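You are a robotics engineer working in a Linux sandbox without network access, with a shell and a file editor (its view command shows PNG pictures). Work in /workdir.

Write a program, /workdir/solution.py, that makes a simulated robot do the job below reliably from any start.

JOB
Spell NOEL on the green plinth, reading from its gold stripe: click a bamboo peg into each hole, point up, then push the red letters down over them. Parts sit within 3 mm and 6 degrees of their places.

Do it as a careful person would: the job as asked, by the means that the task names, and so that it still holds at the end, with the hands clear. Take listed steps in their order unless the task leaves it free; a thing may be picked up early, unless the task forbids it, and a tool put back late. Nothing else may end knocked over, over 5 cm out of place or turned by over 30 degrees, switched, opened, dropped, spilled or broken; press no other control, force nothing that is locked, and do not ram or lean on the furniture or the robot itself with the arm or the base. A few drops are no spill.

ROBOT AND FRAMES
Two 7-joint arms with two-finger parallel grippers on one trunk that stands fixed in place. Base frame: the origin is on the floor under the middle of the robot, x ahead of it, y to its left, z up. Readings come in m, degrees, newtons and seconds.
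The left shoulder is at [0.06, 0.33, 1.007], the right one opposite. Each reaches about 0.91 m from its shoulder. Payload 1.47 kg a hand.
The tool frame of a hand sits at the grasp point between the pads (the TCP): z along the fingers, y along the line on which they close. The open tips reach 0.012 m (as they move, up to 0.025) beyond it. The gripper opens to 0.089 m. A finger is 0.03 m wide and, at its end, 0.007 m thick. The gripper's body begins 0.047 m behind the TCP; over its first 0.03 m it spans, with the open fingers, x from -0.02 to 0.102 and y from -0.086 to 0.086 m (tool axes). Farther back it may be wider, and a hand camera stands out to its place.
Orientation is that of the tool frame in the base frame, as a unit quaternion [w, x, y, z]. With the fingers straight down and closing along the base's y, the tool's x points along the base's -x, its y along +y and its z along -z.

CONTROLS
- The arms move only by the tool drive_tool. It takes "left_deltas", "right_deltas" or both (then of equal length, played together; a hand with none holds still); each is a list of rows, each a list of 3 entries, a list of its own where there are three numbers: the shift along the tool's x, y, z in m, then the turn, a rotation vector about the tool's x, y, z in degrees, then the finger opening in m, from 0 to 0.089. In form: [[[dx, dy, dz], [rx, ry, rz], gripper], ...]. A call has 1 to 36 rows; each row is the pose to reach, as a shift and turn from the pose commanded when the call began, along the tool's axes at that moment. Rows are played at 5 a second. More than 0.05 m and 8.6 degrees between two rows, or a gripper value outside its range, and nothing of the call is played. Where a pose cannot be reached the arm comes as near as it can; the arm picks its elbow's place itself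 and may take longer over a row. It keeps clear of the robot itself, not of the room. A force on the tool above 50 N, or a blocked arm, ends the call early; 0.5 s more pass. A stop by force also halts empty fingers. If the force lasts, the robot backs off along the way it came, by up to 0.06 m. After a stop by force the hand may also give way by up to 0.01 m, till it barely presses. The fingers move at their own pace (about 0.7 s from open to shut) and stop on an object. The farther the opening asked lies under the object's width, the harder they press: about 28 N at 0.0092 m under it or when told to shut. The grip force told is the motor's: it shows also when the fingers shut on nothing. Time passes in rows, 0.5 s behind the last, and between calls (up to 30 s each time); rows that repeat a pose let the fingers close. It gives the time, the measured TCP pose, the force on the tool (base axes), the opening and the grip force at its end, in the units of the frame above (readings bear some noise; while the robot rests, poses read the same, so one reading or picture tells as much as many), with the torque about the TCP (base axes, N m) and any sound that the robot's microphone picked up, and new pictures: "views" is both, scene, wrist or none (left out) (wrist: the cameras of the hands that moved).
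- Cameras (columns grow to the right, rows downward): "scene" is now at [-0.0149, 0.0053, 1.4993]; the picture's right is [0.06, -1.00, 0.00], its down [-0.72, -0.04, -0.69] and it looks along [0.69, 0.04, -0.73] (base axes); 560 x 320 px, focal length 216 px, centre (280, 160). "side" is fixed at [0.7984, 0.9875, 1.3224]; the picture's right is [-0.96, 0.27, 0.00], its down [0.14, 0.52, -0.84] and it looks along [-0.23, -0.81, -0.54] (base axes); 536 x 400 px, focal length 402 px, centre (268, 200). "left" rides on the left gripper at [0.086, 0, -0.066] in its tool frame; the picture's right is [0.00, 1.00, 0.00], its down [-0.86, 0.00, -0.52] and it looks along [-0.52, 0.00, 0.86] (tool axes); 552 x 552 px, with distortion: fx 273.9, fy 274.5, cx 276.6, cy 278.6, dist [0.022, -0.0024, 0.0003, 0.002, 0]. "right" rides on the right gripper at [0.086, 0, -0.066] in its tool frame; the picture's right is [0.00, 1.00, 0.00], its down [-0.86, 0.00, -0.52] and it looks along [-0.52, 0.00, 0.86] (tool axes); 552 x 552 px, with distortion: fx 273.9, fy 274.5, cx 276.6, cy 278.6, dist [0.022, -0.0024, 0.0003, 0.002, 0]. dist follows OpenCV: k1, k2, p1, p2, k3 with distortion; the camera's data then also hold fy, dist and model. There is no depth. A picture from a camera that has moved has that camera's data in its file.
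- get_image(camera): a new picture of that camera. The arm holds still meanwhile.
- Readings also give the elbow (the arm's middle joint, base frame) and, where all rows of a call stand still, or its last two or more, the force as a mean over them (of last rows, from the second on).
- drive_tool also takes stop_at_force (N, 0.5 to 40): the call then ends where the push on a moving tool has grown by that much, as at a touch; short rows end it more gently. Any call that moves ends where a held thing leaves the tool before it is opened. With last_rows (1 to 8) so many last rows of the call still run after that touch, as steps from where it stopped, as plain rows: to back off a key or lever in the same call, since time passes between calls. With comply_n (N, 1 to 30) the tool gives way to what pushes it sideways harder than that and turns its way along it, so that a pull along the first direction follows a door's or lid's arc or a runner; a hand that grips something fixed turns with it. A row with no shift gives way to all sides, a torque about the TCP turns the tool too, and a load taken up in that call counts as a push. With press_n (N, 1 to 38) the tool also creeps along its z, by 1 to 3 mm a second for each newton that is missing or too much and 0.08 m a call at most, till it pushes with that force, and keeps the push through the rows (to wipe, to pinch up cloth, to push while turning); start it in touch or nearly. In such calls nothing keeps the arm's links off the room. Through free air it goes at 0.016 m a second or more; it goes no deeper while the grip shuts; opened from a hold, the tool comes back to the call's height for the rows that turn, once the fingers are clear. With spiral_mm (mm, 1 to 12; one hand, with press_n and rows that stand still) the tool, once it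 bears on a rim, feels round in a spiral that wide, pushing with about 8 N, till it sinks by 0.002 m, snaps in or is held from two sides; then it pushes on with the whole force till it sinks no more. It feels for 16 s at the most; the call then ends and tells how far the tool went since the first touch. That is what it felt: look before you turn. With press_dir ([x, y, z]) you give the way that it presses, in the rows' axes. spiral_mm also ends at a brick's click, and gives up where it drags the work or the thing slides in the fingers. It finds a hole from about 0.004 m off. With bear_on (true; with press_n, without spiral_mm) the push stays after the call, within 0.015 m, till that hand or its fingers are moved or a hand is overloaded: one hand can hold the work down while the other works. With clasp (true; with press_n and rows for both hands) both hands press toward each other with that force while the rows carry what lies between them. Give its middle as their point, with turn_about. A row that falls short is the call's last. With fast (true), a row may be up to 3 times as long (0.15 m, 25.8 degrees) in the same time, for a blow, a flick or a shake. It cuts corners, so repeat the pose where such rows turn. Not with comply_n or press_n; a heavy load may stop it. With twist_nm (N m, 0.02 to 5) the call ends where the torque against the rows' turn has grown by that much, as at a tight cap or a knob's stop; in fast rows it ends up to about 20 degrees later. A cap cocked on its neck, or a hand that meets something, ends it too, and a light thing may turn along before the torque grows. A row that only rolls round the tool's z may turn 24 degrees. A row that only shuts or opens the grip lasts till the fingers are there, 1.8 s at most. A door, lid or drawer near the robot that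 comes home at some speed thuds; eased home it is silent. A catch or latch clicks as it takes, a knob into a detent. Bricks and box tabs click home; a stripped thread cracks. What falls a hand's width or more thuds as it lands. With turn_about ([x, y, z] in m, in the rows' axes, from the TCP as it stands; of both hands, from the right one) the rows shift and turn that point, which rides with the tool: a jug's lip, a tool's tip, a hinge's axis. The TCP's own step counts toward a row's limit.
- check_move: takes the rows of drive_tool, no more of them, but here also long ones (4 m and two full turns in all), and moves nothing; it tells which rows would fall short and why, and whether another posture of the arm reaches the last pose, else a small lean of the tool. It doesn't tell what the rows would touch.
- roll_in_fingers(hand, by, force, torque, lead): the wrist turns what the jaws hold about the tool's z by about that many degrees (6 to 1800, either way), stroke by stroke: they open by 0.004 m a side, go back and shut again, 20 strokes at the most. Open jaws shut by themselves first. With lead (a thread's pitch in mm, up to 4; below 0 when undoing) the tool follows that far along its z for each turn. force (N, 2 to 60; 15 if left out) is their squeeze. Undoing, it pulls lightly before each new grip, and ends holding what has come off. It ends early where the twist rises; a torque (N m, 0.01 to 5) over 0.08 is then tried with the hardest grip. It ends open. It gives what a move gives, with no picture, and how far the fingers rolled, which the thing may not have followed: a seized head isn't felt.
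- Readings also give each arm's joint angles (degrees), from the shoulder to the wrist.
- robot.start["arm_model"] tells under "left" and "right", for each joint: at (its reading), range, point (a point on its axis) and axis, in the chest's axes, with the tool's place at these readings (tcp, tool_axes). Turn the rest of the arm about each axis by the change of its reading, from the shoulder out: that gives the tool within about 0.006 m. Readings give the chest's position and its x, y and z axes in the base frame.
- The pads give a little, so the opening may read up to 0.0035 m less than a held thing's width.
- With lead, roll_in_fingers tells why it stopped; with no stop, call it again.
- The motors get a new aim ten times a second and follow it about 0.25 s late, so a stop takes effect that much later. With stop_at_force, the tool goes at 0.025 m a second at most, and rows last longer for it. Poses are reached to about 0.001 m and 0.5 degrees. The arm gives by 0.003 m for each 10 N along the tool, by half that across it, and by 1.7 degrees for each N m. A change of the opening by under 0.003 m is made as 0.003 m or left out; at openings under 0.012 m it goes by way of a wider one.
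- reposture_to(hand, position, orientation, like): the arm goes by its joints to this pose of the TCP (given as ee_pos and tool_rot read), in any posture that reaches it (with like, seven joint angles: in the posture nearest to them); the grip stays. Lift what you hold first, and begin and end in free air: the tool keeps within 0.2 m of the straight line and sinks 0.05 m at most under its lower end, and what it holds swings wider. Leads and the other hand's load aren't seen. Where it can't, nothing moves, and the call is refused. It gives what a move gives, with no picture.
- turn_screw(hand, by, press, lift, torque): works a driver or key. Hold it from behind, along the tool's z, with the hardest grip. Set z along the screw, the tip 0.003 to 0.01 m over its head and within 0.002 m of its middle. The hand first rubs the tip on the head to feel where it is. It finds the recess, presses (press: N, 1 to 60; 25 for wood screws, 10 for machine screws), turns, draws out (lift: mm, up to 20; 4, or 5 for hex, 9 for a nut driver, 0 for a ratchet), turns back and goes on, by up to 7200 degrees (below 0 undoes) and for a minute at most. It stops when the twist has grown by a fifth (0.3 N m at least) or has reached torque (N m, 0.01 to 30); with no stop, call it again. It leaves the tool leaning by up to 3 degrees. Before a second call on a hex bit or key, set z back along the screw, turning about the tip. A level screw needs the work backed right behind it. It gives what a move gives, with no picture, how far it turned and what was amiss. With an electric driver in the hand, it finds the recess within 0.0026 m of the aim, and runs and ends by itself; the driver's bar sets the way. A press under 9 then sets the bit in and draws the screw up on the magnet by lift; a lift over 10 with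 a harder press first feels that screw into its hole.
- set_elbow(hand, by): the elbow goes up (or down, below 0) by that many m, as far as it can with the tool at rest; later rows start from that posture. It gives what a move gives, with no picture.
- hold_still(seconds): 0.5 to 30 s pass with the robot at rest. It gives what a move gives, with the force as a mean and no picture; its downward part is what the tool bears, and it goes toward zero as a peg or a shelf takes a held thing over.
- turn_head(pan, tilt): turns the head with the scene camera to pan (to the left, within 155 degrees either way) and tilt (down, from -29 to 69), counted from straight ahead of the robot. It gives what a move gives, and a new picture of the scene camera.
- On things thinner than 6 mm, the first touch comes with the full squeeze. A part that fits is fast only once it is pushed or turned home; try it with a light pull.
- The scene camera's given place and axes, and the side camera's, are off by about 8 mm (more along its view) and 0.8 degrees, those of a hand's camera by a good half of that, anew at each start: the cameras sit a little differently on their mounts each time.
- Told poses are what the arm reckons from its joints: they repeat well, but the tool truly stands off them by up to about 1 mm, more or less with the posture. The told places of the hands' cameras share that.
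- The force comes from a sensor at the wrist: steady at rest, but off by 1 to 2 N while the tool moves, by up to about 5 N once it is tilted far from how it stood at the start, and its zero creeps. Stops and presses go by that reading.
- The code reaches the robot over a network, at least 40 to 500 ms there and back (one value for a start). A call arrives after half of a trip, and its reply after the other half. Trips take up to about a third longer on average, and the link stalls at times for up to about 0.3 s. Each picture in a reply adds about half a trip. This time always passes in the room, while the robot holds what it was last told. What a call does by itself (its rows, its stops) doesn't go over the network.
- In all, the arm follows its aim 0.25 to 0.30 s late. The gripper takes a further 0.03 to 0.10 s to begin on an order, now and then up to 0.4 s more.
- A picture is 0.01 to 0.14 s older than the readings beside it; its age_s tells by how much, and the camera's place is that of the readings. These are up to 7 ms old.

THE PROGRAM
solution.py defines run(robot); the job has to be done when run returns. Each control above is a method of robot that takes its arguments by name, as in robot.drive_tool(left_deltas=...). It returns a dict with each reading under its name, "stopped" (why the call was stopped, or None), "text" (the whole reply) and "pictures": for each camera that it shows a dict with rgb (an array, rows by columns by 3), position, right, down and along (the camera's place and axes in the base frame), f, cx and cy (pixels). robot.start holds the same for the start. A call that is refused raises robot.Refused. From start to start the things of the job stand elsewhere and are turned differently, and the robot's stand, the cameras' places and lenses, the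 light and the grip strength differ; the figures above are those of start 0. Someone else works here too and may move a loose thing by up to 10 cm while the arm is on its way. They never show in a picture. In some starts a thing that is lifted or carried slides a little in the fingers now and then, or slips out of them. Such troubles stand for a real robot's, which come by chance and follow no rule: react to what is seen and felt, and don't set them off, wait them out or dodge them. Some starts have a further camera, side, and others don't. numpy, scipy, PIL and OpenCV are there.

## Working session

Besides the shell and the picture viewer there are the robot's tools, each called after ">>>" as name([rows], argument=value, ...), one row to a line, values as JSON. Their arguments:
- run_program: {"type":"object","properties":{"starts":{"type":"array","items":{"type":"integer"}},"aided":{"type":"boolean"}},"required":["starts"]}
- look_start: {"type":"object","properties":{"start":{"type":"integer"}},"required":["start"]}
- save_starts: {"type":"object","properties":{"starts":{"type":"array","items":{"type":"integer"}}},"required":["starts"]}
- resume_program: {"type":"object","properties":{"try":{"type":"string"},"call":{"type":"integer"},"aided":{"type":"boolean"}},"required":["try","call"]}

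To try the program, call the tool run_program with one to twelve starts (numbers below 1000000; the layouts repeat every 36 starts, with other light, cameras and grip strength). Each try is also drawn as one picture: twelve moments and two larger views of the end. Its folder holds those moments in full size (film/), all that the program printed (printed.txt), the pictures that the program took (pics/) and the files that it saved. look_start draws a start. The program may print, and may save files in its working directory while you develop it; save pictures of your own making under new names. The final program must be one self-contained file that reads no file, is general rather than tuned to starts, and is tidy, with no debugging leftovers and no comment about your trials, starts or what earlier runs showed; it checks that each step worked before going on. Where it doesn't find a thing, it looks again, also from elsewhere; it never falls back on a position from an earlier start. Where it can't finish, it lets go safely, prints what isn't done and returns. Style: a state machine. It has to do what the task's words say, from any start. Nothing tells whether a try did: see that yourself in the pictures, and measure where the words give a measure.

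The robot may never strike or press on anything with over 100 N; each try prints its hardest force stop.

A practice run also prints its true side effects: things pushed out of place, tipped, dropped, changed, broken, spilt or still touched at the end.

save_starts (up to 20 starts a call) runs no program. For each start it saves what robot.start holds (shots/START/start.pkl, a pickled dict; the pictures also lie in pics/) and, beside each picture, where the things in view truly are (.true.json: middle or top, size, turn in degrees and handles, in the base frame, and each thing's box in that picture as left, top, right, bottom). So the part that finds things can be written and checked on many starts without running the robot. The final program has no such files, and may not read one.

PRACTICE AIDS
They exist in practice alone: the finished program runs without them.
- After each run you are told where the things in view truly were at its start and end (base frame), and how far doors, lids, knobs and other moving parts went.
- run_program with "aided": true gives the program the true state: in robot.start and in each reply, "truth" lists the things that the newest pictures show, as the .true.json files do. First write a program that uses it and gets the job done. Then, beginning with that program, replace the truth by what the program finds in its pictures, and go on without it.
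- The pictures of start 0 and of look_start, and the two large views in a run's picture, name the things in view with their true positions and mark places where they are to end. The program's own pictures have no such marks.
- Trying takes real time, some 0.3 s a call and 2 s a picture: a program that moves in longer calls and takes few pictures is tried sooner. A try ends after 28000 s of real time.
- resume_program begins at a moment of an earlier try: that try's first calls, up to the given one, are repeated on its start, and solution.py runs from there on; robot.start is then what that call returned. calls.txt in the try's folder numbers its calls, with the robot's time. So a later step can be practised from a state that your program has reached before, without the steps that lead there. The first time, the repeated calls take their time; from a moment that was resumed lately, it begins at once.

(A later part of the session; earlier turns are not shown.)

```bash
cd /workdir && cat src/c_view.py src/d_plinth.py src/e_solids.py
```

```text
# ---------------------------------------------------------------------------- pictures

class View:
    """An undistorted picture with its camera, and what the robot hides of it."""

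    def __init__(self, picture, arms, carrier=None):
        self.carrier = carrier
        self.told = pose(picture['position'], Rotation.from_matrix(
            np.array([picture['right'], picture['down'], picture['along']]).T).as_matrix())
        self.focal = np.array([picture['f'], picture.get('fy', picture['f'])])
        self.centre = np.array([picture['cx'], picture['cy']]) - 0.5
        rgb = np.ascontiguousarray(picture['rgb'])
        if 'dist' in picture:
            matrix = np.vstack([np.c_[np.diag(self.focal), self.centre], Z])
            maps = cv2.initUndistortRectifyMap(matrix, np.array(picture['dist']), None, matrix,
                                               rgb.shape[1::-1], cv2.CV_32FC1)
            rgb = cv2.remap(rgb, *maps, cv2.INTER_CUBIC, borderMode=cv2.BORDER_REPLICATE)
        self.rgb = cv2.GaussianBlur(rgb.astype(np.float32), (0, 0), 0.7)
        self.shape = rgb.shape[:2]
        self.arms = [(arm is carrier, arm.tool, arm.width, arm.links) for arm in arms]

    @property
    def camera(self):
        return self.told @ self.carrier.mount_error if self.carrier else self.told

    def project(self, points, camera=None):
        """Pixels of points; those behind the camera land far outside the picture."""
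        camera = self.camera if camera is None else camera
        seen = (points - camera[:3, 3]) @ camera[:3, :3]
        pixels = seen[..., :2] / np.maximum(seen[..., 2:], 1e-3) * self.focal + self.centre
        return np.where(seen[..., 2:] > 1e-3, np.clip(pixels, -5000, 5000), -5000)

    def scale_at(self, points):
        """Pixels per metre at these points."""
        return self.focal[0] / np.maximum(self.depths(points), 0.02)

    def on_level(self, pixels, height):
        """Where the rays of pixels meet a level plane."""
        camera = self.camera
        rays = np.c_[(pixels - self.centre) / self.focal, np.ones(len(pixels))] @ camera[:3, :3].T
        return camera[:3, 3] + rays * ((height - camera[2, 3]) / np.minimum(rays[:, 2:], -1e-3))

    def sample(self, image, points, outside=0.0):
        """Values of an image of this view's size at the pixels of points."""
        return sample(np.asarray(image, np.float32), self.project(points), outside)

    def sees(self, points):
        return self.sample(self.hidden, points, outside=1) < 0.5

    def cover(self, blocks):
        """Mask of what convex solids, each given by its corners, cover of the picture."""
        mask = np.zeros(self.shape, np.uint8)
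        for corners in blocks:
            points = skin(corners, 0.04)
            points = points[self.depths(points) > 0.015]
            if len(points) > 2:
                cv2.fillConvexPoly(mask, cv2.convexHull(np.rint(self.project(points)).astype(np.int32)), 1)
        return mask

    def recalibrated(self):
        for name in ('hidden', 'red', 'bamboo', 'pale'):
            self.__dict__.pop(name, None)

    def depths(self, points):
        camera = self.camera
        return (points - camera[:3, 3]) @ camera[:3, 2]

    def hidden(self):
        mask = np.zeros(self.shape, np.uint8)
        for own, tool, width, links in self.arms:
            parts = finger_blocks(width) + ([] if own else HAND_BODY)
            mask |= cv2.dilate(self.cover([apply(tool, part) for part in parts]), disc(7 if own else 3))
            if own:
                mask[-70:] = 1
                continue
            for start, end in itertools.pairwise(links[:4]):
                for point in np.linspace(start, end, 12):
                    if self.scale_at(point) < self.focal[0] / 0.08:
                        cv2.circle(mask, np.rint(self.project(point)).astype(int).tolist(),
                                   int(0.075 * self.scale_at(point)), 1, -1)
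        return mask > 0

    def green(self):
        red, green, blue = np.moveaxis(self.rgb, 2, 0)
        return (green > 1.25 * red + 2) & (green > 1.05 * blue)

    def wood(self):
        red, green, blue = np.moveaxis(self.rgb, 2, 0)
        return (red > 1.03 * green) & (red < 1.8 * green) & (green > 1.14 * blue) & (red > 25)

    def yellow(self):
        """Yellowness, the same in light and shadow: white < table < board < bamboo < gold."""
        return np.log((self.rgb[..., :2].min(2).clip(0) + 4) / (self.rgb[..., 2].clip(0) + 4))

    def red(self):
        """From 1 on the letters' red to -1 on other colours, and 0 where the picture can't tell."""
        red, others = self.rgb[..., 0], self.rgb[..., 1:].max(2)
        redness = np.clip((red - 1.9 * others - 4) / (0.3 * red + 4), -1, 1)
        doubt = np.where(self.hidden, 0, np.where(grown(self.green, 1), 0.3, 1))
        return np.where(redness < 0, redness * doubt, redness).astype(np.float32)

    def bamboo(self):
        """The same for the colour of the pegs."""
        over_board = self.yellow - self.carrier.board_yellow
        gold = grown(cv2.blur(over_board, (3, 3)) > 0.42, 2)
        likeness = np.clip((over_board - 0.115) / 0.05, -1, 1)
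        unsure = gold | (likeness < 0) & (self.hidden | grown(self.red > 0, 1))
        return np.where(unsure, 0, likeness).astype(np.float32)

    def pale(self):
        """The same for white, grey and black, which belong to neither the table nor the kit."""
        pale = (self.yellow < self.carrier.board_yellow - 0.2) & ~self.green
        return np.where(self.hidden | grown(self.red > 0, 1), 0, 2 * pale - 1).astype(np.float32)


def grown(mask, radius):
    return cv2.dilate(mask.astype(np.uint8), disc(radius)) > 0


def disc(radius):
    return cv2.getStructuringElement(cv2.MORPH_ELLIPSE, (2 * radius + 1,) * 2)


def sample(image, pixels, outside=0.0):
    """Interpolated values of a float32 image at an array of pixels of any shape."""
    flat = pixels.reshape(-1, 2).astype(np.float32)
    padded = np.pad(flat, ((0, -len(flat) % 256 if len(flat) else 256), (0, 0))).reshape(-1, 256, 2)
    values = cv2.remap(image, padded, None, cv2.INTER_LINEAR, borderValue=(outside,) * 3)
    return values.reshape(-1, *image.shape[2:])[:len(flat)].reshape(pixels.shape[:-1] + image.shape[2:])


def level_grid(xs, ys, height):
    return np.stack(np.broadcast_arrays(xs[:, None], ys[None], height), -1)


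# ---------------------------------------------------------------------------- the plinth

BOARD, TABLE = -0.024, -0.036          # their levels, from the plinth's top
USUAL_TOP = 0.776                      # where the search for the plinth's top begins
HOLES = np.array([[x * MM, 0, 0] for x in (-148, -98, -41, 21, 53, 101, 142)])


def spot_plinth(views):
    """A rough pose of the plinth: a green bar of its size on a wooden ground."""
    cell = 0.005
    grid = level_grid(np.arange(0.3, 1.1, cell), np.arange(-0.7, 0.7, cell), USUAL_TOP)
    green, wood = (np.max([view.sample(getattr(view, colour), grid) for view in views], 0)
                   for colour in ('green', 'wood'))
    unseen = ~np.any([view.sees(grid) for view in views], 0)
    offsets = level_grid(*[np.arange(-45, 46) * cell] * 2, 0.0)
    best, found = 0.1, None
    for yaw in range(-180, 0, 6):
        along, across = np.abs(offsets @ rot(Z, yaw))[..., :2].transpose(2, 0, 1)
        bar = (along < 0.175) & (across < 0.026)
        ground = (along < 0.21) & (across < 0.075) & ~((along < 0.185) & (across < 0.04))
        score = (cv2.filter2D(np.maximum(green, 0.2 * unseen), -1, bar / bar.sum())
                 - cv2.filter2D(1.5 * green + 1 - np.maximum(wood, 0.7 * unseen), -1, ground / ground.sum()))
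        if score.max() > best:
            best, found = score.max(), pose(grid.reshape(-1, 3)[score.argmax()], rot(Z, yaw))
    return found


def dark_spots(view):
    """Middles of the round dark spots on green, in pixels."""
    green = view.rgb[..., 1]
    ground = cv2.morphologyEx(green, cv2.MORPH_CLOSE, np.ones((31, 31), np.uint8))
    count, labels, boxes, middles = cv2.connectedComponentsWithStats((green < 0.6 * ground).astype(np.uint8))
    spots = []
    for label in range(1, count):
        left, top, width, height, area = boxes[label]
        if area < 8 or max(width, height) > 30 or area < 0.5 * width * height or min(left, top) < 5:
            continue
        window = np.s_[top - 5:top + height + 5, left - 5:left + width + 5]
        spot = (labels[window] == label).astype(np.uint8)
        ring = cv2.dilate(spot, disc(4)) > cv2.dilate(spot, disc(2))
        if view.green[window][ring].mean() > 0.85 and not view.hidden[window][spot > 0].any():
            spots.append(middles[label])
    return np.array(spots).reshape(-1, 2)


def match_holes(view, near):
    """Lay the row of holes over a view's dark spots, with the gold stripe in front of it.

    Gives the numbers of the holes seen, their pixels and the plinth's pose, or None.
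    """
    pixels = dark_spots(view)
    spots = view.on_level(pixels, near[2, 3])
    close = np.linalg.norm(spots - near[:3, 3], axis=1) < 0.3
    pixels, spots = pixels[close], spots[close]
    best, match = 3.0, None
    for a, b in itertools.permutations(spots, 2):
        for i, j in itertools.combinations(range(len(HOLES)), 2):
            stretch = np.linalg.norm(b - a) / (HOLES[j, 0] - HOLES[i, 0])
            if j - i < 2 or abs(stretch - 1) > 0.15:
                continue
            middle = a - unit(b - a) * stretch * HOLES[i, 0]
            gaps = np.linalg.norm(middle + HOLES[:, None, :1] * stretch * unit(b - a) - spots, axis=2)
            hit = gaps.min(1) < 4 * MM
            score = (1 - gaps.min(1)[hit] / 0.01).sum() - 4 * abs(stretch - 1) \
                - 5 * np.linalg.norm(middle - near[:3, 3])
            if score > best:
                camera = view.camera[:3, 3]
                plinth = pose(camera + (middle - camera) / stretch, rot(Z, heading_of(b - a)))
                front, back = (view.sample(view.yellow, apply(plinth, HOLES + side * Y)) for side in (-0.025, 0.025))
                if (front - back).mean() > 0.1:
                    best, match = score, (np.flatnonzero(hit), pixels[gaps.argmin(1)[hit]], plinth)
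    return match


def calibrate(sightings, plinth, arms):
    """Fit the plinth's pose and the mounts of the hand cameras to sightings of the holes.

    Each picture may also have been taken a little off the pose that its arm reckoned.
    """
    spread = np.r_[np.tile([0.004, 0.004, 0.008, 0.007, 0.007, 0.007], len(arms)),
                   np.tile([0.0005] * 3 + [0.001] * 3, len(sightings))]

    def unpack(values):
        errors = [nudge(six) for six in values[4:].reshape(-1, 6)]
        return plinth @ nudge([*values[:3], 0, 0, values[3]]), dict(zip(arms, errors)), errors[len(arms):]

    def misses(values):
        frame, mounts, strays = unpack(values)
        gaps = [view.project(apply(frame, HOLES[numbers]), view.told @ mounts[view.carrier] @ stray) - pixels
                for (view, numbers, pixels), stray in zip(sightings, strays)]
        return np.r_[np.vstack(gaps).ravel() / 0.25, values[4:] / spread]

    fit = least_squares(misses, np.zeros(4 + len(spread)), x_scale=0.005)
    fit = least_squares(misses, fit.x, x_scale=0.005, loss='soft_l1', f_scale=3, max_nfev=8)
    frame, mounts, _ = unpack(fit.x)
    board = apply(frame, level_grid(np.arange(-0.3, 0.3, 0.01), np.array([-0.16, -0.08, -0.06]), BOARD))
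    for arm in arms:
        arm.mount_error = mounts[arm]
        arm.board_yellow = np.median(np.concatenate(
            [view.sample(view.yellow, board)[view.sample(view.wood, board) > 0.9]
             for view, _, _ in sightings if view.carrier is arm]))
    for view, _, _ in sightings:
        view.recalibrated()
    return frame, 0.25 * np.median(np.abs(fit.fun[:-len(spread)]))


# ---------------------------------------------------------------------------- fitting solids to pictures

def silhouette(view, things):
    """Mask of things, each a pair of a solid (with convex pieces) and a pose, which may squash it."""
    mask = np.zeros(view.shape, np.uint8)
    for solid, frame in things:
        for piece in solid.pieces:
            corners = apply(frame, piece)
            if view.depths(corners).min() > 0.01:
                hull = cv2.convexHull(np.rint(view.project(corners) * 16).astype(np.int32))
                cv2.fillConvexPoly(mask, hull, 1, shift=4)
    return mask


def outline(view, solid, frame):
    """Points along the outlines of a solid's pieces, and the outward normals in the picture."""
    points, normals = [np.zeros((0, 3))], [np.zeros((0, 2))]
    for piece in solid.pieces:
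        corners = apply(frame, piece)
        if view.depths(corners).min() > 0.01:
            pixels = view.project(corners)
            first = cv2.convexHull(pixels.astype(np.float32), returnPoints=False)[:, 0]
            second = np.roll(first, -1)
            edges = corners[second] - corners[first]
            counts = np.ceil(np.linalg.norm(edges, axis=1) / (5 * solid.grain)).astype(int)
            edge = np.repeat(np.arange(len(counts)), counts)
            share = (np.arange(len(edge)) - (np.cumsum(counts) - counts)[edge] + 0.5) / counts[edge]
            points.append(corners[first][edge] + share[:, None] * edges[edge])
            normals.append(unit((pixels[second] - pixels[first])[edge, ::-1] * [1, -1]))
    return np.vstack(points), np.vstack(normals)


def stiffness(lengths, angles, axes=np.eye(3)):
    """For a pose that may give by these lengths along, and these angles about, three axes."""
    basis = np.kron(np.eye(2), axes)
    return basis @ np.diag(np.r_[lengths, np.radians(angles)] ** -2.0) @ basis.T


AT_REST = stiffness((0.02, 0.02, 0.5 * MM), (0.3, 0.3, 20))
ANYHOW = stiffness((0.02, 0.02, 0.02), (20, 20, 20))


class Evidence:
    """What some views show of one colour, apart from what other known things explain."""

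    def __init__(self, views, colour, others=()):
        self.views, self.images = views, []
        for view in views:
            image = getattr(view, colour)
            self.images.append(np.where(grown(silhouette(view, others), 2), np.minimum(image, 0), image))

    def compare(self, solid, frame):
        """Areas over all views: the silhouette on the colour, off it, and the colour right beside it."""
        totals = np.zeros(3)
        for view, image in zip(self.views, self.images):
            mask = silhouette(view, [(solid, frame)])
            left, top, width, height = cv2.boundingRect(mask)
            if width:
                scale = view.scale_at(frame[:3, 3])
                near, far = (min(round(size * solid.grain * scale + 1), 40) for size in (1, 5))
                window = np.s_[max(top - far, 0):top + height + far, max(left - far, 0):left + width + far]
                mask, part = mask[window], image[window]
                inner, beside = cv2.erode(mask, disc(near)), grown(mask, far) & ~grown(mask, near)
                totals += np.array([(part.clip(0) * mask).sum(), -(part.clip(None, 0) * inner).sum(),
                                    (part.clip(0) * beside).sum()]) / max(scale, 700) ** 2
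        return totals

    def gain(self, solid, frame):
        return self.compare(solid, frame) @ [1, -2, -1]

    def misfit(self, solid, frame):
        """The share of the silhouettes that is wrong; None if too little of them is in sight."""
        on, off, beside = self.compare(solid, frame)
        return (off + beside) / (on + off) if on + off > solid.least_area else None

    def fits(self, solid, frame, tolerance):
        misfit = self.misfit(solid, frame)
        return misfit is not None and misfit < tolerance

    def edge_equations(self, solid, frame, reach):
        """How far the silhouettes' edges are from the colour's edges, and how a move changes that."""
        slopes, gaps = [], []
        for view, image in zip(self.views, self.images):
            points, normals = outline(view, solid, frame)
            pixels, scales, rows = view.project(points), view.scale_at(points), np.arange(len(points))
            steps = np.linspace(-1, 1, 25) * np.maximum(reach * scales, 3)[:, None]
            profiles = sample(image, pixels[:, None] + steps[..., None] * normals[:, None])
            last = np.cumsum(profiles - 0.3 * np.linspace(-1, 1, 25), axis=1).argmax(1).clip(0, 23)
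            inside, outside = profiles[rows, last], profiles[rows, last + 1]
            across = steps[rows, last] + np.clip(inside / (inside - outside + 1e-6), -1, 2) * steps[:, 13]
            edge = pixels + across[:, None] * normals
            own = silhouette(view, [(solid, frame)]).astype(np.float32)
            good = ((sample(own, pixels + 2 * normals) < 0.3) & (sample(image, edge - 2 * normals) > 0.5)
                    & (sample(image, edge + 2 * normals) < -0.1))
            ahead = -((pixels - view.centre) * normals).sum(1, keepdims=True) / view.focal[0]
            pushes = np.hstack([normals, ahead]) @ view.camera[:3, :3].T
            weights = good / np.hypot(0.7 / scales, solid.grain / 2) / 3
            slopes.append(np.hstack([pushes, np.cross(points - frame[:3, 3], pushes)]) * weights[:, None])
            gaps.append(across / scales * weights)
        return np.vstack(slopes), np.concatenate(gaps)

    def refine(self, solid, frame, hold, reaches=(9, 7, 5, 3, 2)):
        """Move a pose until its silhouettes fit; a stiffness holds it to where it began."""
        moved = np.zeros(6)
        for reach in reaches:
            slopes, gaps = self.edge_equations(solid, frame, reach * solid.grain)
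            step = np.zeros(6)
            for _ in range(3):
                trust = slopes.T / (1 + ((gaps - slopes @ step) / (0.22 * reach)) ** 2)
                step = np.linalg.solve(trust @ slopes + hold, trust @ gaps - hold @ moved)
            moved += step
            frame = pose(frame[:3, 3] + step[:3], nudge(step)[:3, :3] @ frame[:3, :3])
        return frame

    def best(self, solid, guesses, hold):
        """The best of several refined guesses."""
        fits = [self.refine(solid, guess, hold, (9, 9, 7, 5, 3, 2)) for guess in guesses]
        return max(fits, key=lambda frame: self.gain(solid, frame))

    def carve(self, points, slack):
        """Indices of the points that no view shows off the colour, and how many show them on it."""
        kept, votes = np.arange(len(points)), np.zeros(len(points))
        for view, image in zip(self.views, self.images):
            seen = view.sample(cv2.dilate(image, disc(slack)), points[kept])
            kept, votes = kept[seen > -0.5], (votes + (seen > 0.5))[seen > -0.5]
        return kept, votes
```

```bash
cd /workdir && cat src/f_things.py src/g_room.py
```

```text
# ---------------------------------------------------------------------------- the letters

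LETTER_SIZE = np.array([0.07, 0.03, 0.11])
RESTS = [np.eye(3), rot(X, 180), rot(X, 90), rot(X, -90), rot(Y, 90), rot(Y, -90)]


class Shape:
    """A letter: convex outlines in millimetres, drawn out to the letter's thickness."""

    grain, least_area, tolerance = 1.5 * MM, 4e-4, 0.08
    foot, slack = -Z * LETTER_SIZE[2] / 2, (3 * MM, 3)

    def __init__(self, name, outlines, holes, place, look_alikes):
        self.name, self.holes = name, holes
        self.seat = pose([place * MM, 0, LETTER_SIZE[2] / 2])
        self.look_alikes = pose(rotation=[np.eye(3), *look_alikes])
        self.pieces = [np.array([[x, y, z] for y in (-15, 15) for x, z in corners]) * MM for corners in outlines]
        grid = np.moveaxis(np.mgrid[-35:36:2.5, -15:16:2.5, -55:56:2.5], 0, 3)
        face = [[any(cv2.pointPolygonTest(np.float32(corners), (x, z), True) > -1.3 for corners in outlines)
                 for x, _, z in column] for column in grid[:, 0]]
        inside = np.pad(np.broadcast_to(np.array(face)[:, None], grid.shape[:3]), 1)
        depth = ndimage.distance_transform_cdt(inside)[1:-1, 1:-1, 1:-1]
        self.surface = grid[depth == 1] * MM
        self.sparse = grid[::2, ::3, ::2][depth[::2, ::3, ::2] == 1] * MM
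        self.core = grid[2::4, 2::4, 2::5][depth[2::4, 2::4, 2::5] > 1] * MM

    def alike(self, first, second, distance, angle):
        """Whether two poses give the same silhouettes, within a distance and an angle."""
        distances, angles = apart(first, second @ self.look_alikes)
        return distances[0] < distance and angles.min() < angle

    def distinct(self, turns, angle):
        """The orientations that differ from each other by more than an angle."""
        kept = np.zeros((0, 3, 3))
        for turn in turns:
            traces = np.einsum('aij,bij->ab', kept, turn @ self.look_alikes[:, :3, :3])
            if not (traces > 1 + 2 * math.cos(math.radians(angle))).any():
                kept = np.concatenate([kept, [turn]])
        return kept

    def resting_turns(self):
        return self.distinct([rot(Z, yaw) @ rest for rest in RESTS for yaw in range(0, 360, 15)], 5)

    def all_turns(self):
        return self.distinct(Rotation.random(5000, random_state=0).as_matrix(), 18)


def bar(left, right, low, high):
    return [(left, low), (right, low), (right, high), (left, high)]


O_SIDE = [(11, -55), (18, -54.2), (23.5, -51.9), (28.3, -48.3), (31.9, -43.5), (34.2, -38), (35, -32),
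          (35, 32), (34.2, 38), (31.9, 43.5), (28.3, 48.3), (23.5, 51.9), (18, 54.2), (11, 55)]
N_STROKE = [(-35, 55), (-35, 50), (13, -55), (35, -55), (35, -50), (-13, 55)]
LETTERS = [
    Shape('N', [bar(-35, -15, -55, 55), bar(15, 35, -55, 55), N_STROKE], (0, 1), -123, [rot(Y, 180)]),
    Shape('O', [O_SIDE, [(-x, z) for x, z in O_SIDE], bar(-12, 12, 31, 55), bar(-12, 12, -55, -31)],
          (2,), -41, [rot(Y, 180), rot(Z, 180), rot(X, 180)]),
    Shape('E', [bar(-35, -11, -55, 55), bar(-35, 35, -55, -31), bar(-35, 27, -11, 11), bar(-35, 35, 31, 55)],
          (3, 4), 41, [rot(X, 180)]),
    Shape('L', [bar(-35, -11, -55, 55), bar(-35, 35, -55, -31)], (5, 6), 123, []),
]


class RedSpace:
    """The cells of a box over the table that look red from all sides."""

    CELL, RIM = 0.006, 14

    def __init__(self, evidence, low, high):
        self.corner = np.array(low) - self.CELL * self.RIM
        size = np.ceil((np.array(high) - low) / self.CELL).astype(int)
        cells = np.argwhere(np.ones(size, bool)) + self.RIM
        kept, votes = evidence.carve(self.corner + cells * self.CELL, 2)
        self.scores = np.full(size + 2 * self.RIM, -1.5, np.float32)
        self.scores[tuple(cells[kept].T)] = np.where(votes >= 2, 1, -0.2)
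        near = ndimage.maximum_filter(ndimage.binary_erosion(self.scores > 0), 7)
        self.middles = cells[near[tuple(cells.T)]]

    def guesses(self, shape, turns, levels=None):
        """Poses of a letter that fill the red cells best, a few for each place."""
        found, scores_at = [], self.scores.ravel()
        strides = np.array(self.scores.strides) // self.scores.itemsize
        cells = self.middles[self.middles.sum(1) % 2 == 0 if levels else (self.middles % 2 == 0).all(1)]
        cells = cells[::len(cells) // (60000 if levels else 6000) + 1]
        for turn in turns:
            middles, heights = cells, self.corner[2] + cells[:, 2] * self.CELL
            if levels:
                wanted = np.array(levels) + np.abs(turn[2]) @ LETTER_SIZE / 2
                nearest = wanted[np.abs(heights[:, None] - wanted).argmin(1)]
                level = np.abs(heights - nearest) < self.CELL / 2
                middles, heights = cells[level], nearest[level]
            bases, offsets = middles @ strides, np.rint(shape.core @ turn.T / self.CELL).astype(int) @ strides
            likely = np.flatnonzero(scores_at[bases[:, None] + offsets[::7]].mean(1) > 0.1)
            scores = scores_at[bases[likely, None] + offsets].mean(1)
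            while len(likely) and scores.max() > 0.3:
                tied = likely[scores > scores.max() - 0.02]
                tied = tied[np.abs(middles[tied] - middles[tied[0]]).max(1) <= 6]
                best = tied[np.abs(middles[tied] - middles[tied].mean(0)).sum(1).argmin()]
                place = [*(self.corner + middles[best] * self.CELL)[:2], heights[best]]
                found.append((scores.max(), pose(place, turn)))
                elsewhere = np.abs(middles[likely] - middles[best]).max(1) > 6
                likely, scores = likely[elsewhere], scores[elsewhere]
        kept = []
        for _, frame in sorted(found, key=lambda guess: -guess[0])[:500]:
            rivals = [other for other in kept if np.linalg.norm(other[:3, 3] - frame[:3, 3]) < 0.045]
            if len(rivals) < 6 and len(kept) < 24 and not any(shape.alike(frame, other, 0.02, 35) for other in rivals):
                kept.append(frame)
        return kept


def find_letters(views, shapes, others, low, high, top):
    """Poses of those letters that the views show beyond doubt within a box, and doubtful ones.

    Letters are sought at rest on the table, the board or the plinth first, then in any pose.
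    """
    sure, doubtful = {}, {}
    for tumbled in (False, True):
        known = [*others, *sure.items()]
        evidence = Evidence(views, 'red', known)
        space, fits = RedSpace(evidence, low, high), []
        for shape in shapes:
            if shape not in sure:
                guesses = space.guesses(shape, shape.resting_turns, [top + TABLE, top + BOARD, top])
                fits += [(shape, evidence.refine(shape, frame, AT_REST), 1.0) for frame in guesses]
                if tumbled:
                    fits += [(shape, evidence.refine(shape, frame, ANYHOW, (9, 9, 7, 7, 5, 3, 2)), 0.98)
                             for frame in space.guesses(shape, shape.all_turns) + guesses[:6]]
        chosen, leads = {}, {}
        while fits:
            evidence = Evidence(views, 'red', [*known, *chosen.items()])
            gains = np.array([favour * evidence.gain(shape, frame) for shape, frame, favour in fits])
            if gains.max() < 1e-3:
                break
            shape, frame, _ = fits[gains.argmax()]
            rivals = [gain for gain, (other, rival, _) in zip(gains, fits) if apart(frame, rival)[0] < 0.05
                      and not (other is shape and shape.alike(frame, rival, 0.012, 20))]
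            chosen[shape], leads[shape] = frame, 1 - max(rivals, default=0) / gains.max()
            fits = [fit for fit, gain in zip(fits, gains) if fit[0] is not shape and gain > 1e-3]
        doubtful = {}
        for shape, frame in chosen.items():
            evidence = Evidence(views, 'red', [*known, *(pair for pair in chosen.items() if pair[0] is not shape)])
            clear = evidence.fits(shape, frame, 0.06 if tumbled else 0.025) and leads[shape] > 0.025
            (sure if clear else doubtful)[shape] = frame
        if len(sure) == len(shapes):
            break
    return sure, doubtful


def hole_contrast(view, shape, frame, others):
    """How plainly the lower end of a letter at this pose shows holes; None if it isn't seen well."""
    sight = view.camera[:3, 3] - apply(frame, -Z * LETTER_SIZE[2] / 2)
    if -unit(sight) @ frame[:3, 2] < 0.5 or np.linalg.norm(sight) > 0.33:
        return None
    screen = silhouette(view, [pair for pair in others if view.depths(pair[1][:3, 3]) < view.depths(frame[:3, 3])])
    colour = cv2.GaussianBlur(view.rgb[..., 0] - view.rgb[..., 1], (0, 0), 0.7)
    patch, dips = level_grid(np.arange(-8, 9), np.arange(-10, 11), -52) * MM, []
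    for hole in shape.holes:
        points = apply(frame, patch + X * (HOLES[hole, 0] - shape.seat[0, 3]))
        if view.sees(points).all() and (view.sample(view.red, points) > 0).mean() > 0.6 \
                and not view.sample(screen, points).any():
            shades = view.sample(colour, points)
            dips.append((1 - shades / ndimage.grey_closing(shades, 13).clip(5))[4:-4, 5:-5].max())
    return np.mean(dips) if dips else None


# ---------------------------------------------------------------------------- the pegs

PEG_LENGTH, PEG_RADIUS, HOLE_DEPTH, RACK_SHOWING = 0.038, 0.004, 0.018, 0.026
RACK_HOLES = np.array([[x * MM, -0.12, -0.012] for x in range(-120, 121, 40)])


class Peg:
    """A peg; its frame has its origin at the point, and z away from the foot."""

    grain, least_area, tolerance = 0.6 * MM, 4e-5, 0.3
    foot, slack = -Z * PEG_LENGTH, (2.5 * MM, 5)

    def __init__(self, frame, showing=PEG_LENGTH, hole=None):
        self.frame, self.showing, self.hole, self.home = frame, showing, hole, False

    @property
    def pieces(self):
        ring = np.array([rot(Z, angle) @ X for angle in range(0, 360, 36)])
        return [np.vstack([ring * radius - Z * depth for radius, depth in
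                           ((0.7 * MM, 0), (PEG_RADIUS, 0.0055), (PEG_RADIUS, self.showing))])]

    @property
    def surface(self):
        return skin(block((-3, 3), (-3, 3), (-self.showing / MM, 0)), 0.002)

    sparse = surface

    @property
    def standing(self):
        return slant_of(self.frame[:3, 2]) < 25


def find_pegs(views, known, low, high):
    """Pegs in any pose within a box, apart from the known ones; also places that are in doubt."""
    evidence = Evidence(views, 'bamboo', [(peg, peg.frame) for peg in known])
    grid = np.stack(np.meshgrid(*[np.arange(a, b, 0.0025, dtype=np.float32) for a, b in zip(low, high)],
                                indexing='ij'), -1)
    kept, votes = evidence.carve(grid.reshape(-1, 3), 1)
    solid = np.zeros(grid.shape[:3], bool)
    solid.ravel()[kept[votes >= 2]] = True
    labels, _ = ndimage.label(solid)
    found, doubtful = [], []
    for label, window in enumerate(ndimage.find_objects(labels), 1):
        points = grid[window][labels[window] == label].astype(float)
        if not 25 < len(points) < 900:
            continue
        middle = points.mean(0)
        axis = np.linalg.svd(points - middle, full_matrices=False)[2][0]
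        axes = [axis, -axis, unit(axis * [1, 1, 0]), -unit(axis * [1, 1, 0]), Z]
        turns = [Rotation.align_vectors([way], [Z])[0].as_matrix() for way in axes]
        peg = Peg(None)
        peg.frame = evidence.best(peg, [pose(middle + turn[:, 2] * PEG_LENGTH / 2, turn) for turn in turns], ANYHOW)
        if evidence.fits(peg, peg.frame, 0.1) and evidence.compare(peg, peg.frame)[0] > 3.5e-4:
            found.append(peg)
        elif evidence.fits(peg, peg.frame, 0.4):
            doubtful.append((evidence.misfit(peg, peg.frame), middle))
    return found, [middle for _, middle in sorted(doubtful, key=lambda pair: pair[0])]


def point_lead(view, peg):
    """How much better a peg's pose explains the shape of its two ends than the reversed pose."""
    ends = []
    for depth in (1.5 * MM, PEG_LENGTH - 1.5 * MM):
        across = unit(np.cross(peg.frame[:3, 2], peg.frame[:3, 3] - view.camera[:3, 3]))
        line = apply(peg.frame, -Z * depth) + np.linspace(-6, 6, 25)[:, None] * MM * across
        ends.append(view.sample(view.bamboo, line).clip(0).sum() * 0.5 * MM)
    return ends[1] - ends[0]


# ---------------------------------------------------------------------------- room to move

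class Relief:
    """The height of whatever stands at each place of the table."""

    CELL, CORNER, SHAPE = 0.002, np.array([0.0, -0.9]), (600, 900)

    def __init__(self, heights):
        self.heights = np.array(np.broadcast_to(heights, self.SHAPE), np.float32)
        self.widened = {}

    def cells(self, points):
        index = np.clip(((points[..., :2] - self.CORNER) / self.CELL).astype(int), 0, np.array(self.SHAPE) - 1)
        return index[..., 0], index[..., 1]

    def plus(self, clouds):
        """This relief with things added, each given by points on its surface."""
        result = Relief(self.heights)
        for points in clouds:
            np.maximum.at(result.heights, self.cells(points), points[:, 2])
        return result

    def under(self, points, berth):
        """The greatest height within a berth around each point."""
        if berth not in self.widened:
            self.widened[berth] = cv2.dilate(self.heights, disc(round(berth / self.CELL)))
        return self.widened[berth][self.cells(points)]

    def headroom(self, frames, points, berth):
        """For each of the frames, how high a body riding with it stays over everything."""
        placed = apply(frames, points)
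        return (placed[..., 2] - self.under(placed, berth)).min(-1)


KIT = [((-370, 370), (-180, 60), BOARD), ((-140, 140), (-132, -108), -0.012),       # board, rack,
       ((-190, 190), (-44, 44), -0.012), ((-175, 175), (-30, 30), 0.0)]             # cradle, plinth


def kit_levels(points):
    """The level of the table or the kit under points, all in the plinth's frame."""
    x, y, levels = points[..., 0] / MM, points[..., 1] / MM, TABLE
    for (left, right), (near, far), level in KIT:
        levels = np.where((left < x) & (x < right) & (near < y) & (y < far), level, levels)
    return levels


def kit_relief(plinth):
    middles = [corner + (np.arange(size) + 0.5) * Relief.CELL for corner, size in zip(Relief.CORNER, Relief.SHAPE)]
    return Relief(plinth[2, 3] + kit_levels(apply(inverse(plinth), level_grid(*middles, 0.0))))


def find_clutter(views, plinth):
    """Points within the other things that stand on the table around the board."""
    grid = np.moveaxis(np.mgrid[-0.6:0.6:0.006, -0.18:0.3:0.006, TABLE + 0.006:0.12:0.006], 0, 3)
    columns = apply(plinth, grid[kit_levels(grid[:, :, 0]) == TABLE])
    kept, votes = Evidence(views, 'pale').carve(columns.reshape(-1, 3), 0)
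    solid = np.zeros(columns.shape[:2], bool)
    solid.ravel()[kept[votes >= 2]] = True
    return columns[solid & (solid.cumsum(1) > 0.6 * np.arange(solid.shape[1]))]


def routes(arm, start, goal, body, relief, margin=0.012):
    """Paths of the tool that keep a body riding with it clear of the relief, the lowest first."""
    if relief.headroom(goal, body, 0.002) < -MM:
        return
    top, ways = max(start[2, 3], goal[2, 3]), [False, True]
    for level in [0, *np.arange(top, top + 0.25, 0.02)]:
        above = [arm.model.within_reach(raised(end, level - end[2, 3]), 0.012) if level > end[2, 3] + MM else end
                 for end in (start, goal)]
        rise = [] if above[0] is start else list(glide(start, above[0]))
        descent = [] if above[1] is goal else list(glide(above[1], goal))
        if descent and relief.headroom(glide(above[1], goal, step=0.008), body, 0.002).min() < -MM:
            continue
        for long_way in list(ways):
            fine = np.array([above[0], *glide(*above, long_way, step=0.015)])
            if relief.headroom(fine, body, margin).min() >= margin / 2:
                ways.remove(long_way)
                yield np.array(rise + list(glide(*above, long_way, step=0.04)) + descent)
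        if not ways:
            return


def gap_between(links, other_links):
    """The least distance between the middle lines of two arms."""
    first, second = (np.concatenate([np.linspace(a, b, 8) for a, b in itertools.pairwise(chain)])
                     for chain in (links, other_links))
    return np.linalg.norm(first[:, None] - second, axis=2).min()


def travel(arm, goal, relief, posture=None):
    """Take an empty hand to a pose; a posture that is given is the one to arrive in."""
    body = hand_points(round(arm.width, 2))
    if posture is None:
        postures = arm.model.postures_for(goal)
        if not len(postures):
            raise Trouble(f'the {arm.side} hand cannot reach that pose')
        posture = postures[0]
    for path in routes(arm, arm.commanded, goal, body, relief):
        trails = arm.model.follow(arm.posture, path)
        if len(trails) and np.abs(trails[0, -1] - posture).max() < 1.2 and len(path) < 30:
            try:
                return arm.move(path)
            except Trouble:
                break
    aloft = relief.heights.max() + 0.11
    if arm.commanded[2, 3] < aloft - 0.01:
        arm.move_to(arm.model.within_reach(raised(arm.commanded, aloft - arm.commanded[2, 3])))
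    above = goal if goal[2, 3] > aloft else arm.model.within_reach(raised(goal, aloft - goal[2, 3]))
    if not arm.reposture(above, posture):
        for tool in (arm.commanded, above):
            neutral = pose(arm.model.shoulder + [0.42, 0, 0.08], pointing(swing_and_twist(tool)[1], 0))
            for easy in arm.model.postures_for(neutral)[:1]:
                arm.reposture(neutral, easy)
        if not arm.reposture(above, posture):
            raise Trouble(f'the {arm.side} arm finds no way')
    if above is not goal:
        arm.move_to(goal)


def viewpoints(arm, target, heading, pitch, distance, roll, relief):
    """Poses from which an arm's camera looks at a target about as wished, the best first."""
    changes = np.array(list(itertools.product(
        (0, -15, 15, -30, 30, -50, 50), (0, 10, 20, 35), (1, 1.2, 1.45, 1.8),
        range(-180, 180, 45) if roll is None else (roll, roll - 35, roll + 35))), float)
    headings, pitches = heading + changes[:, 0], np.minimum(pitch + changes[:, 1], 90)
    sights = Rotation.from_euler('ZYZ', np.c_[headings, pitches - 90, changes[:, 3]], degrees=True).as_matrix()
    turns = sights @ pointing(0, -CAMERA_AIM)
    tools = pose(target + sights[:, :, 2] * distance * changes[:, 2:3] - turns @ CAMERA_PLACE, turns)
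    cost = np.abs(changes[:, 0]) / 30 + changes[:, 1] / 18 + 2.5 * (changes[:, 2] - 1)
    cost += apart(arm.commanded, tools)[1] / 250 if roll is None else np.abs(changes[:, 3] - roll) / 70
    good = (arm.model.spare_reach(tools) > 0.02) & (slant_of(-turns[:, :, 2]) < 66) & (tools[:, 0, 3] > 0.28)
    for index in np.flatnonzero(good)[np.argsort(cost[good])]:
        if relief.headroom(tools[index], hand_points(WIDE_OPEN), 0.02) > 0.02:
            postures = arm.model.postures_for(tools[index])
            if len(postures) and arm.model.strain(postures[:1])[0] < 1.5:
                yield tools[index], postures[0]
```

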